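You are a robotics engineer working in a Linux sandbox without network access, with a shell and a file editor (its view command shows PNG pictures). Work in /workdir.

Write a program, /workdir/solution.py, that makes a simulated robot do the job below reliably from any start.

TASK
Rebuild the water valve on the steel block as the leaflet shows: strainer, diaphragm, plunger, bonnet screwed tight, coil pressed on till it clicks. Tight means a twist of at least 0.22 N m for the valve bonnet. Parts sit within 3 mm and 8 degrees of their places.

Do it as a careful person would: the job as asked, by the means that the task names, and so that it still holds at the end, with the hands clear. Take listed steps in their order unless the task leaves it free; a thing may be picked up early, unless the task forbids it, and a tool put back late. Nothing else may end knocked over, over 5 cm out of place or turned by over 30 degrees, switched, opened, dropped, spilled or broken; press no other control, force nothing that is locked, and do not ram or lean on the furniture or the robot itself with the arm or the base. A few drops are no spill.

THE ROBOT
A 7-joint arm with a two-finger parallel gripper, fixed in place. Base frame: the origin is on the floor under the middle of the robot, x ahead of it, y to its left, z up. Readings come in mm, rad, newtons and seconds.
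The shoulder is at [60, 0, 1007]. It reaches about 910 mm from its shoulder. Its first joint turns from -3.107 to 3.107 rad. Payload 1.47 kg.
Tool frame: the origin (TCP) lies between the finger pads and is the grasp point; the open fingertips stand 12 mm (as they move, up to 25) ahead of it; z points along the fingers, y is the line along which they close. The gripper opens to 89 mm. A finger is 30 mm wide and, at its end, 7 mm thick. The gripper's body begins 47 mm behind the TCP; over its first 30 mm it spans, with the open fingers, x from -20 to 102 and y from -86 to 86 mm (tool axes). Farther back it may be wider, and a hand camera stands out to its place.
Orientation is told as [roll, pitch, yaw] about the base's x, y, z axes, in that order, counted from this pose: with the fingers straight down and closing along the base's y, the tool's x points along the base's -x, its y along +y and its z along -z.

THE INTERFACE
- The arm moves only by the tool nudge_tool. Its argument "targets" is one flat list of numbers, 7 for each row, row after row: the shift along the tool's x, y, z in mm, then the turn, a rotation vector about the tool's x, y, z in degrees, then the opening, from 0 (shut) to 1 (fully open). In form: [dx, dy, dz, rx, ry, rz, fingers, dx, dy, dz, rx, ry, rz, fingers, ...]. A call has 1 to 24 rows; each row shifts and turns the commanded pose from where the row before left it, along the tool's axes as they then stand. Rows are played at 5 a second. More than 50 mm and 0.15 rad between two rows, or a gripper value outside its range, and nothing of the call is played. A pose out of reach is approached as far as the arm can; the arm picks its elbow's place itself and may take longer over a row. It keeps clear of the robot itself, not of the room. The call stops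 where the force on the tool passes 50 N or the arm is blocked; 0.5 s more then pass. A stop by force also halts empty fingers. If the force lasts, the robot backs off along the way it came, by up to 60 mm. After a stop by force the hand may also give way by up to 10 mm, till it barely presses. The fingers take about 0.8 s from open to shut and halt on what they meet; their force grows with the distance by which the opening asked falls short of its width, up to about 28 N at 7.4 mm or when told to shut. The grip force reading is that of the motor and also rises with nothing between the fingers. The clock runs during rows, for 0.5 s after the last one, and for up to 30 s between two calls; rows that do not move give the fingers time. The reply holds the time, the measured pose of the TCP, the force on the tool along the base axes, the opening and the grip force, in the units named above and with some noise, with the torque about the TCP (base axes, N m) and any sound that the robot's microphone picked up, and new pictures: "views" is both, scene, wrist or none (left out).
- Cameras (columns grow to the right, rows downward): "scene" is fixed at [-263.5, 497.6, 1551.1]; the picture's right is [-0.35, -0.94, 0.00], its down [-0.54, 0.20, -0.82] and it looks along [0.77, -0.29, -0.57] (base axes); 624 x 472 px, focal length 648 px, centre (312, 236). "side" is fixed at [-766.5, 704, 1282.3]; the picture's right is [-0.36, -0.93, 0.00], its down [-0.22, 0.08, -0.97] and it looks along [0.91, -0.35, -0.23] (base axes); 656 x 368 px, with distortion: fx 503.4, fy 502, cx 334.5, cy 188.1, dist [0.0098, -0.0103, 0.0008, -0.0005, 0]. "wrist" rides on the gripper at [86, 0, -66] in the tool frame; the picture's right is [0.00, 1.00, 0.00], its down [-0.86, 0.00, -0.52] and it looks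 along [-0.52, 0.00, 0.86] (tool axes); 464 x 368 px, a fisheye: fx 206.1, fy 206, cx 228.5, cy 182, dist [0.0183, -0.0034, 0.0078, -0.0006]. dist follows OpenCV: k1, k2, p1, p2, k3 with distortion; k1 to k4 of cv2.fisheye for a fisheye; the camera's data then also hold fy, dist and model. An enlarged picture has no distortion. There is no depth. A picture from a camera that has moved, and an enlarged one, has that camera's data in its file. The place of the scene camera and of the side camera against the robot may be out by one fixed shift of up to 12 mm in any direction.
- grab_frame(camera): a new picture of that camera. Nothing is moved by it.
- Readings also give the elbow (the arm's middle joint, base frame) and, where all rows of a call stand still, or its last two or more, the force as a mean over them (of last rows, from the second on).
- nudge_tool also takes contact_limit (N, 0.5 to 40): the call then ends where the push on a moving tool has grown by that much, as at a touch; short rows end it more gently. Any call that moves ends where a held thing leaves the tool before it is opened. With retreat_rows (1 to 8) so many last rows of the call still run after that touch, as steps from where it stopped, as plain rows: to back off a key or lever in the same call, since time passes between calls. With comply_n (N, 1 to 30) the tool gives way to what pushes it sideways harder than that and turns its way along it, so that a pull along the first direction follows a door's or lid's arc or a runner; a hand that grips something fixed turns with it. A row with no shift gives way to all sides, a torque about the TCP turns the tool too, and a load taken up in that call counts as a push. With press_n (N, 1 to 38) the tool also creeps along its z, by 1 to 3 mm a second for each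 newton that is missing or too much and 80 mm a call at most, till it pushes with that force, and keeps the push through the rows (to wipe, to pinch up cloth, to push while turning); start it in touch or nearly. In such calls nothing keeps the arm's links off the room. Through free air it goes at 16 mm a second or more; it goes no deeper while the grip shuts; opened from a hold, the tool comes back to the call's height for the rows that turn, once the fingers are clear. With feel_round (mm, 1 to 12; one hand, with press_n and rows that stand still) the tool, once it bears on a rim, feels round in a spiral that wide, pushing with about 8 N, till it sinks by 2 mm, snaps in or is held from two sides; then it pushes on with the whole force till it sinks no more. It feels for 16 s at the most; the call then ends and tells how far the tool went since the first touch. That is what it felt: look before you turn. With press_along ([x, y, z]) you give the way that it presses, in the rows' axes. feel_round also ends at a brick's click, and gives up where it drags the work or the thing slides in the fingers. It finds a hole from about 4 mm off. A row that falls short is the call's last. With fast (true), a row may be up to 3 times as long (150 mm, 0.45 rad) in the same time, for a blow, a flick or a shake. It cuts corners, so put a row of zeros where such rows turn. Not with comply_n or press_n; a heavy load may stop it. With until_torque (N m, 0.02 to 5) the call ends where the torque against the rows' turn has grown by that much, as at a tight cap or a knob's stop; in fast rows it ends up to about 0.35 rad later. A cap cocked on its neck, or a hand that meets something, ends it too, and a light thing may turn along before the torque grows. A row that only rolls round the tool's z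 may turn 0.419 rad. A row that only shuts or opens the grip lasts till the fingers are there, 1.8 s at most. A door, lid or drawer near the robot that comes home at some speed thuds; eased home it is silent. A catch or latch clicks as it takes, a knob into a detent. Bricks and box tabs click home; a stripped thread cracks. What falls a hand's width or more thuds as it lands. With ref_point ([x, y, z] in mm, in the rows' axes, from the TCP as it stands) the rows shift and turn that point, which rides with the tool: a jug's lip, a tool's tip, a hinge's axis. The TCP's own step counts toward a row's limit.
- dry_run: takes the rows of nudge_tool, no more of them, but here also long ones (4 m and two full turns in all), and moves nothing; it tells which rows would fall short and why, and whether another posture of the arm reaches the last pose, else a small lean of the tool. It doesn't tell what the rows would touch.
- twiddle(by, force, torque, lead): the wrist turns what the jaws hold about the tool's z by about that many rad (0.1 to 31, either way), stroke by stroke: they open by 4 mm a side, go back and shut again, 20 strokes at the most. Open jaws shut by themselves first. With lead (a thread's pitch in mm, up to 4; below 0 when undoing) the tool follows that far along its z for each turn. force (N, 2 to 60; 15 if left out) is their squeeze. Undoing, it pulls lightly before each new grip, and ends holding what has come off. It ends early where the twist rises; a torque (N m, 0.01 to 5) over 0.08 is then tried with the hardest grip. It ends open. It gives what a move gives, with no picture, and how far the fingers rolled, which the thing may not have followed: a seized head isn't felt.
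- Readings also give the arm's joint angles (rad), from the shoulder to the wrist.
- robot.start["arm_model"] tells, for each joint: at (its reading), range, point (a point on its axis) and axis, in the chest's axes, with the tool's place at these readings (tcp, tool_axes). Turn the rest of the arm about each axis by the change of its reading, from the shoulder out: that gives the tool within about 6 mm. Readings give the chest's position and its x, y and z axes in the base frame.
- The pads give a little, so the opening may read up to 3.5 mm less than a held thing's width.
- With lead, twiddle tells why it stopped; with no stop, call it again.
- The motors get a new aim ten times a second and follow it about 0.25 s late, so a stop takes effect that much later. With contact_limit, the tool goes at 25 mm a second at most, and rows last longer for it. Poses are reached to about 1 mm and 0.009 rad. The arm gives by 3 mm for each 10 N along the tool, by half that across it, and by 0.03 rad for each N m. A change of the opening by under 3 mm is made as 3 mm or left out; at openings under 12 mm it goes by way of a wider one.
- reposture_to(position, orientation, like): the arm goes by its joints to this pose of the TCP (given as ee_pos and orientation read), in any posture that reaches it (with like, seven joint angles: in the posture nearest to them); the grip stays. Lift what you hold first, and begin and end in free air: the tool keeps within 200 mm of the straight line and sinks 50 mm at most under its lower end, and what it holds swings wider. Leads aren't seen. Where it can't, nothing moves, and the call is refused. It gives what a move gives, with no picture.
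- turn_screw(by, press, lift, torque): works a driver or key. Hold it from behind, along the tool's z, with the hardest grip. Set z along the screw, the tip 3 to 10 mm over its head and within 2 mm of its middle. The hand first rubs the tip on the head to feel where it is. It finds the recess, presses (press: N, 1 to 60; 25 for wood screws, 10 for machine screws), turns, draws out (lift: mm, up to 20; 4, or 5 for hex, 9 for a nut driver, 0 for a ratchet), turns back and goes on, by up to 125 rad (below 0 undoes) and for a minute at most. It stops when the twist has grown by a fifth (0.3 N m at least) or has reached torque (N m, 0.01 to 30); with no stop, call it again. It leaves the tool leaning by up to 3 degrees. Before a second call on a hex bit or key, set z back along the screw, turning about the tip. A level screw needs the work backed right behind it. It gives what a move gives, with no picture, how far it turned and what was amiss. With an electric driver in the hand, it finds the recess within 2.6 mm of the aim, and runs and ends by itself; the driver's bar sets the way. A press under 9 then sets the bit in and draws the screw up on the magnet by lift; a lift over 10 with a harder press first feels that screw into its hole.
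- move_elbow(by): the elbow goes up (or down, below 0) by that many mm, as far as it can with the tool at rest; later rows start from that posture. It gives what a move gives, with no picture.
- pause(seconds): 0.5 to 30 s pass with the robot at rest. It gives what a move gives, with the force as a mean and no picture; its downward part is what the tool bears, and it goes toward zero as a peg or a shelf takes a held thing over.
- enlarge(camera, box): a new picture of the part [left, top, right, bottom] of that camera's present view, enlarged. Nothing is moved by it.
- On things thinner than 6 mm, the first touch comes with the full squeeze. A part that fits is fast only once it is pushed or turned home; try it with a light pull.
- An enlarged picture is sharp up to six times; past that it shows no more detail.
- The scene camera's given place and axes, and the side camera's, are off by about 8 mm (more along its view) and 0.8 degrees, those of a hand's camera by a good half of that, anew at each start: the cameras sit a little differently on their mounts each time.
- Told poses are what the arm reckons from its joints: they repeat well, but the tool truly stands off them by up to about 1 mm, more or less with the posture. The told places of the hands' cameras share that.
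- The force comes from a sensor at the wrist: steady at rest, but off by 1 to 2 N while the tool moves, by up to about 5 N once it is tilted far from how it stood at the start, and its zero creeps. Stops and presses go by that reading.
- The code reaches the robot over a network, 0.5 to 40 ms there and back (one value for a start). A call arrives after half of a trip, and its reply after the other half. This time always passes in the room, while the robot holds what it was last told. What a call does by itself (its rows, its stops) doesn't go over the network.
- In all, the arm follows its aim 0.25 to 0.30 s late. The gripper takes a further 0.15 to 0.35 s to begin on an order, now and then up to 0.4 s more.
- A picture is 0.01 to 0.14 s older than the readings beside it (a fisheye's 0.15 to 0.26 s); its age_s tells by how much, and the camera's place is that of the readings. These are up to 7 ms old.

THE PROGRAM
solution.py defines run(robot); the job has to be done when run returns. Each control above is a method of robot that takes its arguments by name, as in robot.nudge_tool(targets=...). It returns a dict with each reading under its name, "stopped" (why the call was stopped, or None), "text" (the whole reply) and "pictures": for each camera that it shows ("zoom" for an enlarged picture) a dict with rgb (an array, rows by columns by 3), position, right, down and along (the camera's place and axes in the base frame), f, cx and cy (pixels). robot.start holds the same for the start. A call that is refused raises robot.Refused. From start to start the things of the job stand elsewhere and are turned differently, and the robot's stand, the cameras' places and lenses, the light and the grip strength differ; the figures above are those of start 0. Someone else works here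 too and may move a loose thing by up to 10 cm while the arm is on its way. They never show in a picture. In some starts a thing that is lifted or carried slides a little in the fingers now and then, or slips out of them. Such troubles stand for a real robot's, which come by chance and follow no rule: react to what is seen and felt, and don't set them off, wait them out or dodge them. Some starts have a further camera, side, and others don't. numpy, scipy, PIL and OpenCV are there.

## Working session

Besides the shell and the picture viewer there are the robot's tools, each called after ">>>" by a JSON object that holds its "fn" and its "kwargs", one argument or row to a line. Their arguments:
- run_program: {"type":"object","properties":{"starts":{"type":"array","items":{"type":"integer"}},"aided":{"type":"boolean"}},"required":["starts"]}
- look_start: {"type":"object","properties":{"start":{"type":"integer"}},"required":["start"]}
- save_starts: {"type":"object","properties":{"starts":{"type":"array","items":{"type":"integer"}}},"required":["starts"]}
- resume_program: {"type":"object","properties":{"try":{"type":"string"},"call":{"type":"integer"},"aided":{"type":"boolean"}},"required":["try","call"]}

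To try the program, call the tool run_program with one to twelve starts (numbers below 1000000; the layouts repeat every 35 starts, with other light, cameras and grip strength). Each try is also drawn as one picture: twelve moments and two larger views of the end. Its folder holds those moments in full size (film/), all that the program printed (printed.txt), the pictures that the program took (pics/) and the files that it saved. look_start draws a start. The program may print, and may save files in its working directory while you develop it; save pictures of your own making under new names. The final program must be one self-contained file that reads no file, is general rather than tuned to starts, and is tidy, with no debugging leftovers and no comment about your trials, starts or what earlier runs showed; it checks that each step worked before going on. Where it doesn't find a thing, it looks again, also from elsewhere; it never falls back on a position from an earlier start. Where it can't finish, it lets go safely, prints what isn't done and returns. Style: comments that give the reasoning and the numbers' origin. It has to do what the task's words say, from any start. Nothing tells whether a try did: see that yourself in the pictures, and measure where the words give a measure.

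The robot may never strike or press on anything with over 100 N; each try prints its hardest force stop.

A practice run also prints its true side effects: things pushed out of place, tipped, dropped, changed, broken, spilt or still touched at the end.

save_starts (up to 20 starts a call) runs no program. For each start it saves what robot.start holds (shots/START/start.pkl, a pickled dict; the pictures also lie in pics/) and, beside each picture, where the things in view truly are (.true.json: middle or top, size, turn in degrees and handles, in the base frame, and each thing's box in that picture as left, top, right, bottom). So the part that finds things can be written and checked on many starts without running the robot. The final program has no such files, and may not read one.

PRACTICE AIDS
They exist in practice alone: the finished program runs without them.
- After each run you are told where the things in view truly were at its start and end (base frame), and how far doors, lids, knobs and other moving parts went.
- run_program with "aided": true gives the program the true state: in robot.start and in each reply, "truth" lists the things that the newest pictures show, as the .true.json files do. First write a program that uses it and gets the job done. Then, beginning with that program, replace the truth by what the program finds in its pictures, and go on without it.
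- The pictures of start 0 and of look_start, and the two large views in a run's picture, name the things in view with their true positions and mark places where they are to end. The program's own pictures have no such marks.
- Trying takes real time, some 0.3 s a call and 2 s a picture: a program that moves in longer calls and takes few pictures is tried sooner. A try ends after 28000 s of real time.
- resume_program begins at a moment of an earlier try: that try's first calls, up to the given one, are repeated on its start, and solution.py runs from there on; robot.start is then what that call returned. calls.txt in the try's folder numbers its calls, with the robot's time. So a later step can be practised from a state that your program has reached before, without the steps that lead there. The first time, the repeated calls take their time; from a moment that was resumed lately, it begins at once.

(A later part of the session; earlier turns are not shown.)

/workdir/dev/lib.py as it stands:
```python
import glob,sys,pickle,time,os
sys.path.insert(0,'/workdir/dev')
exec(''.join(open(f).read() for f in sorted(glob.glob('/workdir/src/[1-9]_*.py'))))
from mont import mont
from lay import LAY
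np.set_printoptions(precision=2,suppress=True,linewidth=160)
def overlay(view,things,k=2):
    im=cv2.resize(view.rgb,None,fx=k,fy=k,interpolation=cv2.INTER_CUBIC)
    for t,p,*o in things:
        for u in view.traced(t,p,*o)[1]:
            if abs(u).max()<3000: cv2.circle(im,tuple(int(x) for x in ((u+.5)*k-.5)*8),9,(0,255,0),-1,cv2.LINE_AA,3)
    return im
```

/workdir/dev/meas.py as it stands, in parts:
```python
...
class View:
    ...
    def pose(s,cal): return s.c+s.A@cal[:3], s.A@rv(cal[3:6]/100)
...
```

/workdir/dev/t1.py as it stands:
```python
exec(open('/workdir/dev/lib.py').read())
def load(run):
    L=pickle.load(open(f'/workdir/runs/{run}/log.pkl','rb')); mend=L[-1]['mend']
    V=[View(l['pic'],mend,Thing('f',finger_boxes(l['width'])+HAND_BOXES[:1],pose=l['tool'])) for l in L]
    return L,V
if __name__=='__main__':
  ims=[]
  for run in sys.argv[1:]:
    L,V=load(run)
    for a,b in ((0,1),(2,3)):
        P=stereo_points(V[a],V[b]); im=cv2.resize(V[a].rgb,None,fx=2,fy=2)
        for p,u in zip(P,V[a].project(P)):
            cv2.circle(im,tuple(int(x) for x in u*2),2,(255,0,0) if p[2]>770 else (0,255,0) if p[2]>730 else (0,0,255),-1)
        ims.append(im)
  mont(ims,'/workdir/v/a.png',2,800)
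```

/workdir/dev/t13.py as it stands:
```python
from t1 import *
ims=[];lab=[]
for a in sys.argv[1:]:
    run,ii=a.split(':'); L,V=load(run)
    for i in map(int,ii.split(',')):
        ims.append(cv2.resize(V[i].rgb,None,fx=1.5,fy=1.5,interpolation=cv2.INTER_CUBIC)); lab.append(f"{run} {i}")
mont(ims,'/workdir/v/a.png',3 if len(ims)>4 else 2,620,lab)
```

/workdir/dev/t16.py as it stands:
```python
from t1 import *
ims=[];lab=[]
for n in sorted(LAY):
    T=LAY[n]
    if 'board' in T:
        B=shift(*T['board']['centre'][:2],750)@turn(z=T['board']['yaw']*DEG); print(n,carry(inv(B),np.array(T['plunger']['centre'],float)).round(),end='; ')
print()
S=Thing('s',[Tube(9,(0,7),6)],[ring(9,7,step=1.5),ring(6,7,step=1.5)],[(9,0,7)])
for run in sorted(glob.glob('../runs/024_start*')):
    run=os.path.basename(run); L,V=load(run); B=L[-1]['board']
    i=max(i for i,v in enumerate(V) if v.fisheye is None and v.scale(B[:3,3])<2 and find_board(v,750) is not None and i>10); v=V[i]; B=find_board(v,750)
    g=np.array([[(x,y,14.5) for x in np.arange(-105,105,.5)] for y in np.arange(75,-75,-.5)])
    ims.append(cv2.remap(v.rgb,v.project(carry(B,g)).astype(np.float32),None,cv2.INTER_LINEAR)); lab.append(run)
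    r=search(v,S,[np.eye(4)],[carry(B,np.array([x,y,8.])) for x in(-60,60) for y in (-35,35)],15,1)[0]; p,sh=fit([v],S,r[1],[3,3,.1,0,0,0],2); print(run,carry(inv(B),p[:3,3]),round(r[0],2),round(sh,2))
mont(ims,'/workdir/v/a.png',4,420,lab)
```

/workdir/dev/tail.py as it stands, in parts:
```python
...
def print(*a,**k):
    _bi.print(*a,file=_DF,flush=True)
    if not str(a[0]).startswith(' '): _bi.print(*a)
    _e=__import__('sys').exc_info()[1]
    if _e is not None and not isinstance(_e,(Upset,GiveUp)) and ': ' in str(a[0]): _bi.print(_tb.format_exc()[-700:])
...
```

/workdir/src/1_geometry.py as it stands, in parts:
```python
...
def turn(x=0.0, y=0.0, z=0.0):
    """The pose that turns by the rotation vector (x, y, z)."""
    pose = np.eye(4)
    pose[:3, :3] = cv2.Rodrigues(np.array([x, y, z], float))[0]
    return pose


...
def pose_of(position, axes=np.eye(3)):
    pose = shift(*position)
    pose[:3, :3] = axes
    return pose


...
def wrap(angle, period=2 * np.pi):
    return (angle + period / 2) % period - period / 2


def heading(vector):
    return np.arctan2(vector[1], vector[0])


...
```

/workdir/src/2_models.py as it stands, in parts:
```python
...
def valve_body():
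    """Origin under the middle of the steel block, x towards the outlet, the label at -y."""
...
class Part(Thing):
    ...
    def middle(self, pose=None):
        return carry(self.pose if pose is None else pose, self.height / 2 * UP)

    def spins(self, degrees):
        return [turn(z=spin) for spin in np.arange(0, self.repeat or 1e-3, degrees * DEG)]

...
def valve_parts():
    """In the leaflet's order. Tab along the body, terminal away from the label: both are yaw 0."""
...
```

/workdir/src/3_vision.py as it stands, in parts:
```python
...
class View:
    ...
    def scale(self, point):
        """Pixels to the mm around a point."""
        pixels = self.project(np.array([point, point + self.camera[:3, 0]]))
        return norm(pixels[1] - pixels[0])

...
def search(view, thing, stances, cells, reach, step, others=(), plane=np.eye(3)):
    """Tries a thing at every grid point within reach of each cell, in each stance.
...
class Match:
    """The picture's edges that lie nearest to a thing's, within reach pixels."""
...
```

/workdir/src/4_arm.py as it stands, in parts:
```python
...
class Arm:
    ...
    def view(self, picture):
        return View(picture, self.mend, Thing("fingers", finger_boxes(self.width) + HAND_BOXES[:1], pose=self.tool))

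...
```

```bash
cd /workdir/dev && cat > t17.py <<'E'
from t1 import *
P={p.name:p for p in valve_parts()}; P['valve body']=valve_body()
def old(view, part, pose, others=()):
    stances = [pose_of((0, 0, 0), pose[:3, :3]) @ spin for spin in part.spins(4)]
    for _, best in search(view, part.key, stances, [pose[:3, 3]], 0.4, 0.8, others) if part.repeat else []:
        return best
    return pose
def new(view, part, pose, others=(),mm=.5,k=1.):
    reach=max(1.5,mm*view.scale(pose[:3,3]))
    def worth(turned):
        m=Match(view,part.key,turned,reach,others)
        return (1+k)*len(m.points)-k*len(m.sought)
    return max((pose@s for s in part.spins(2)),key=worth)
res=[]
for run in sorted(glob.glob('../runs/024_start*')+glob.glob('../runs/021_start*')):
    run=os.path.basename(run)
    try: L,V=load(run)
    except Exception as e: print(run,e); continue
    for i,l in enumerate(L):
        F=[f for f in l['fits'] if f['name'] in('coil','strainer')]
        if not F or len({f['name'] for f in l['fits']})>1 or V[i].fisheye is not None: continue
        f=max(F,key=lambda f:f['share']); p=P[f['name']]; t=l['truth'].get(p.name)
        if f['share']<.5 or not t or t['tilt']>8 or l['width']<p.grip[0]+3 or norm(p.middle(f['pose'])-t['centre'])>7: continue
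        oth=[]
        for n,q in f['others']:
            if n in P: o=__import__('copy').copy(P[n]); o.pose=q; oth.append(o)
        g=f['pose']@turn(z=1.); t0=time.time()
        e=[wrap(heading(fn(V[i],p,g,oth,*a)[:3,0])-t['yaw']*DEG,p.repeat)/DEG for fn,a in((old,()),(new,(.5,1)),(new,(.5,.5)),(new,(.35,.5)),(new,(.7,1)))]
        res.append(e)
        if np.abs(e).max()>4: print(run,i,p.name,round(f['share'],2),np.round(e),round(time.time()-t0,2))
print(len(res),(np.abs(res)>5).sum(0))
E
python3 t17.py; python3 t16.py | tail -9
```

```text
021_start2 14 strainer 0.77 [-0. -4. -4. -2. -6.] 0.31
021_start4 15 strainer 0.87 [ 2. -4. -4. -4. -6.] 0.33
021_start5 19 strainer 0.7 [ 1. -5. -5. -1. -7.] 0.33
021_start5 97 coil 0.72 [ -3.  83. -69. -69.  83.] 0.74
021_start6 112 strainer 0.94 [2. 2. 2. 2. 6.] 0.5
021_start7 116 coil 0.73 [-158.   -4.  -66.  -66.   -4.] 0.77
021_start8 14 strainer 0.86 [ 1. -3. -3. -3. -5.] 0.35
021_start8 18 strainer 0.85 [-3. -3. -3. -3. -5.] 0.42
021_start8 27 strainer 0.85 [-0. -4. -4. -0. -4.] 0.52
024_start1 95 coil 0.68 [125.  -3.  -3.  -3.  -3.] 0.81
024_start1 108 strainer 0.86 [2. 4. 4. 2. 4.] 0.52
024_start11 29 strainer 0.9 [-3. -3. -3. -3. -5.] 0.41
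024_start11 35 strainer 0.77 [-3. -3. -3. -3. -5.] 0.42
024_start12 30 strainer 0.86 [ 3. -1. -1. -1.  7.] 0.42
024_start12 103 coil 0.69 [-82. -82. -82. -82. -82.] 0.78
024_start12 116 strainer 0.89 [ 2.  4.  4. -2.  4.] 0.51
024_start13 25 strainer 0.86 [-4. -4. -4. -2. -6.] 0.42
024_start13 83 coil 0.73 [ -4. 128. 128. 128. 128.] 0.78
024_start13 84 coil 0.9 [-31.   1.   1.  -1.   1.] 0.82
024_start13 85 coil 0.55 [  0.   8. -94. -94.   8.] 0.81
024_start13 87 coil 0.7 [56.  2.  2.  2.  2.] 0.81
024_start13 88 coil 0.9 [-31.  -1.  -1.  -1.  -1.] 0.8
024_start13 91 coil 0.74 [ 56. -86. -86. -86. -86.] 0.8
024_start13 92 coil 0.91 [-31.  -1.  -1.  -1.  -1.] 0.81
024_start13 93 coil 0.58 [-2.  6.  6.  6.  6.] 0.8
024_start13 95 coil 0.66 [ 57. -85. -85. -85. -85.] 0.81
024_start13 96 coil 0.89 [33. -1. -1. -1. -1.] 0.79
024_start3 23 strainer 0.84 [-3.  1.  1.  1. -5.] 0.43
024_start4 54 strainer 0.83 [ 1.  1.  1.  3. -7.] 0.44
024_start4 72 strainer 0.83 [ 1. -5. -5.  3. -5.] 0.43
024_start9 14 strainer 0.74 [2. 0. 0. 0. 4.] 0.34
139 [10  9 10  8 18]
0 [ 0. 47. 22.]; 1 [85. -8. 22.]; 3 [71.  0. 22.]; 6 [ 60. -34.  22.]; 7 [-33. -32.  22.]; 8 [74. 20. 22.]; 10 [ 50. -17.  22.]; 12 [90. 60. 22.]; 13 [86. 21. 22.]; 14 [ 90. -20.  22.]; 15 [89. 35. 22.]; 16 [ 37. -53.  22.]; 17 [ 85. -55.  22.]; 18 [111.  15.  14.]; 19 [ 43. -42.  22.]; 21 [67. -3. 22.]; 22 [ 61. -34.  22.]; 23 [85. 55. 22.]; 24 [29. 38. 22.]; 25 [ 30. -20.  22.]; 26 [ 88. -60.  22.]; 27 [110.  41.  14.]; 28 [ 83. -38.  22.]; 30 [-33. -37.  22.]; 31 [78. 10. 22.]; 32 [ 54. -54.  22.]; 33 [83. 59. 22.]; 
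024_start1 [ 61.01 -33.43   8.  ] 0.75 0.94
024_start10 [ 60.57 -33.39   8.  ] 0.74 0.94
024_start11 [-60.43  35.46   8.  ] 0.68 0.79
024_start12 [-60.63  33.33   8.  ] 0.72 0.92
024_start13 [ 61.25 -34.03   8.  ] 0.7 0.83
024_start3 [ 59.04 -33.5    8.  ] 0.59 0.63
024_start4 [ 58.51 -28.86   8.  ] 0.57 0.32
024_start9 [-52.6   35.28   8.  ] 0.56 0.25
```

```bash
cd /workdir/dev && python3 t13.py 021_start5:97 021_start7:116 024_start12:103 024_start13:83,84,91 && echo ok
```

```text
ok
```

View /workdir/v/a.png

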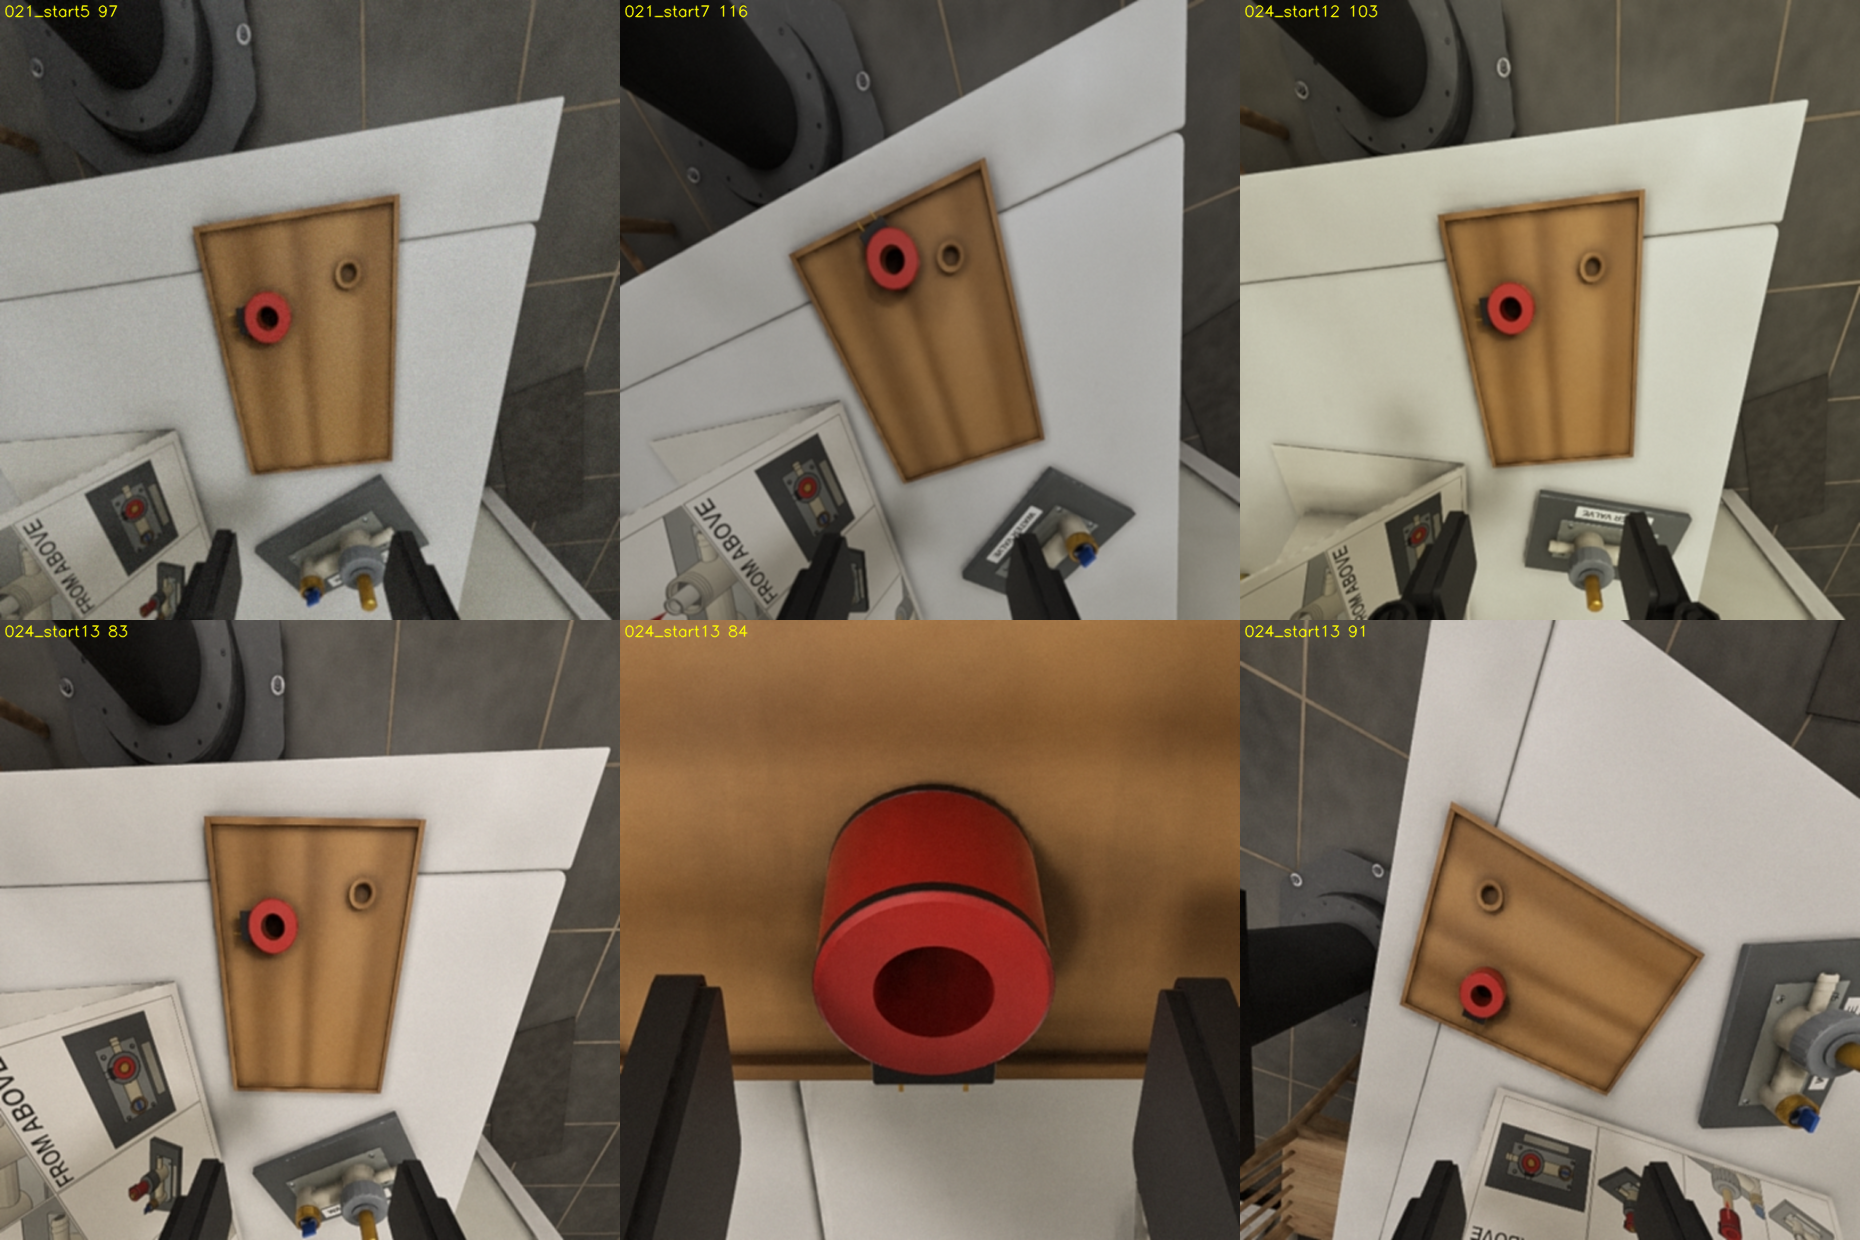

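```bash
cd /workdir/dev && sed -i "s/if f\['share'\]<.5 or/if V[i].scale(f['pose'][:3,3])<2.2 or f['share']<.5 or/; s/if np.abs(e).max()>4:/if np.abs(e).max()>7:/; s/np.abs(res)>5/np.abs(res)>6/" t17.py && python3 t17.py; grep -h "diaphragm w\|see_in_hand.*w[89]\.\|see_in_hand.*w1[0-3]\." ../runs/024_*/dbg.txt | cut -c1-130 | head -30; grep -h "left the" ../runs/024_*/dbg.txt | head -3;  grep -h -A3 "left the" ../runs/024_start1/dbg.txt | cut -c1-200| head -20
```

```text
021_start5 19 strainer 0.7 [ 1. -5. -5. -1. -7.] 0.42
024_start13 84 coil 0.9 [-31.   1.   1.  -1.   1.] 0.89
024_start13 88 coil 0.9 [-31.  -1.  -1.  -1.  -1.] 0.89
024_start13 92 coil 0.91 [-31.  -1.  -1.  -1.  -1.] 0.91
024_start13 96 coil 0.89 [33. -1. -1. -1. -1.] 0.88
024_start4 54 strainer 0.83 [ 1.  1.  1.  3. -7.] 0.46
122 [4 0 0 0 5]
  [131s pic 33 cpu 0.2] take diaphragm w8.7 tilt 0 q7 -2.26
  [131s pic 34 cpu 0.2] see_in_hand [0.46, 0.55] w8.7 in_hand [ 4.28 -0.27 37.55] sl-0.1 seat [ 251.57 -169.57  -17.97] err [-0.96
  [138s pic 35 cpu 0.2] see_in_hand [0.45, 0.68] w8.5 in_hand [ 3.75 -0.53 37.39] sl-0.2 seat [-0.29  1.38 17.08] err [-0.14 -1.38
  [165s pic 44 cpu 0.2] see_in_hand [0.8, 0.82] w9.9 in_hand [ 5.36 -0.65 37.4 ] sl0.5 seat [ 278.59 -135.31  -30.94] err [-0.88 -
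  [170s pic 45 cpu 0.2] see_in_hand [0.82, 0.8] w9.9 in_hand [ 5.52 -0.6  37.46] sl0.6 seat [-0.14  0.85 13.86] err [-0.56 -1.35  
  [113s pic 29 cpu 0.2] take diaphragm w8.3 tilt 0 q7 0.42
  [113s pic 30 cpu 0.2] see_in_hand [0.55, 0.7] w8.3 in_hand [ 3.52 -0.33 37.18] sl-0.1 seat [ -20.58 -209.98  -18.3 ] err [-0.53 
  [119s pic 31 cpu 0.2] see_in_hand [0.63, 0.71] w8.3 in_hand [ 3.96 -0.22 37.17] sl-0.2 seat [ 0.06  0.91 17.12] err [-0.73  0.9 
  [147s pic 41 cpu 0.2] see_in_hand [0.77, 0.82] w9.9 in_hand [ 4.71  0.46 38.5 ] sl0.2 seat [ -20.38 -249.59  -32.03] err [-0.06 
  [153s pic 42 cpu 0.2] see_in_hand [0.71, 0.71] w9.9 in_hand [ 4.9   0.63 38.61] sl0.3 seat [ 0.4  -0.45 13.89] err [-0.13  1.41 
  [174s pic 46 cpu 0.2] take diaphragm w9.2 tilt 0 q7 -0.64
  [174s pic 47 cpu 0.2] see_in_hand [0.6, 0.57] w9.2 in_hand [ 3.83  0.45 38.2 ] sl0.1 seat [-80.63 185.13 -18.9 ] err [ 0.7 -0.1 
  [194s pic 51 cpu 0.2] take diaphragm w8.9 tilt 0 q7 -0.61
  [194s pic 52 cpu 0.1] see_in_hand [0.66, 0.75] w8.9 in_hand [ 3.96  0.59 38.95] sl-0.2 seat [-82.14 184.5  -18.95] err [ 0.13 -0
  [200s pic 53 cpu 0.2] see_in_hand [0.71, 0.65] w8.9 in_hand [ 4.41  0.7  39.1 ] sl-0.1 seat [ 0.5  -0.13 16.78] err [0.57 0.49 0
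  [228s pic 62 cpu 0.2] see_in_hand [0.62, 0.62] w10.0 in_hand [ 4.9  -0.51 37.51] sl0.6 seat [-29.37 183.06 -30.33] err [ 0.6   0
  [233s pic 63 cpu 0.2] see_in_hand [0.62, 0.52] w10.0 in_hand [ 5.11 -0.37 37.53] sl0.5 seat [-0.12 -0.01 13.71] err [ 0.3   0.02
  [163s pic 43 cpu 0.2] take diaphragm w8.3 tilt 0 q7 1.40
  [163s pic 44 cpu 0.2] see_in_hand [0.63, 0.64] w8.3 in_hand [ 3.85  0.27 38.33] sl-0.5 seat [  37.77 -248.25  -18.02] err [ 0.22
  [170s pic 45 cpu 0.2] see_in_hand [0.63, 0.59] w8.3 in_hand [ 3.63  0.31 38.31] sl-0.3 seat [ 0.39 -0.55 16.87] err [ 0.49 -0.18
  [199s pic 54 cpu 0.2] see_in_hand [0.8, 0.78] w9.9 in_hand [ 5.29  0.57 38.78] sl0.6 seat [ 153.37 -266.23  -31.39] err [ 1.44 -
  [205s pic 55 cpu 0.2] see_in_hand [0.84, 0.84] w9.9 in_hand [ 5.25  0.88 38.69] sl0.4 seat [-0.04  0.19 14.18] err [ 0.69 -0.19 
  [142s pic 38 cpu 0.2] take diaphragm w8.8 tilt 0 q7 0.55
  [142s pic 39 cpu 0.2] see_in_hand [0.45, 0.48] w8.8 in_hand [ 5.31 -0.47 37.71] sl-0.1 seat [ 78.09 187.77 -18.37] err [ 0.95  0
  [149s pic 40 cpu 0.2] see_in_hand [0.6, 0.49] w8.8 in_hand [ 4.45 -0.17 37.54] sl0.2 seat [-0.59  0.84 17.  ] err [ 0.27  0.25 -
  [180s pic 50 cpu 0.2] see_in_hand [0.78, 0.71] w9.9 in_hand [ 4.52  0.17 38.51] sl0.6 seat [ 72.97 292.2  -31.26] err [ 0.2   1.
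  [186s pic 51 cpu 0.2] see_in_hand [0.68, 0.7] w9.9 in_hand [ 4.87  0.1  38.4 ] sl0.5 seat [-0.29  0.56 13.69] err [ 0.44 -0.07 -
  [167s pic 43 cpu 0.2] take diaphragm w9.0 tilt 0 q7 -0.64
  [167s pic 44 cpu 0.2] see_in_hand [0.66, 0.66] w9.0 in_hand [ 3.91 -0.76 38.11] sl-0.3 seat [193.38 109.8  -18.3 ] err [-0.02 -0
  [173s pic 45 cpu 0.2] see_in_hand [0.59, 0.66] w9.0 in_hand [ 3.68 -0.85 38.04] sl-0.4 seat [ 0.69 -1.13 16.07] err [-0.18 -1.57
      [69] nudge_tool stopped: stopped in row 5: the held thing left the tool; the commanded pose is  F=[0.1, -0.3, -0.3] T=[0.04, 0.02, -0.01]
fit the strainer: the move was stopped (stopped in row 5: the held thing left the tool; the commanded pose is now the measured one)
      [119] nudge_tool stopped: stopped in row 13: the held thing left the tool; the commanded pose is F=[0.2, 0.1, -0.2] T=[-0.01, 0.03, 0.0]
      [69] nudge_tool stopped: stopped in row 5: the held thing left the tool; the commanded pose is  F=[0.1, -0.3, -0.3] T=[0.04, 0.02, -0.01]
fit the strainer: the move was stopped (stopped in row 5: the held thing left the tool; the commanded pose is now the measured one)
  [73s pic 19 cpu 0.0] recover 
  [74s pic 21 cpu 0.1] measure plunger 0.80 err [-0.21  0.08  0.25] y-0.1/-61.0 t0.4/0
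  [74s pic 22 cpu 0.2] measure strainer 0.82 err [ 0.57 -0.74  0.6 ] y169.8/171.0 t1.2/0
```

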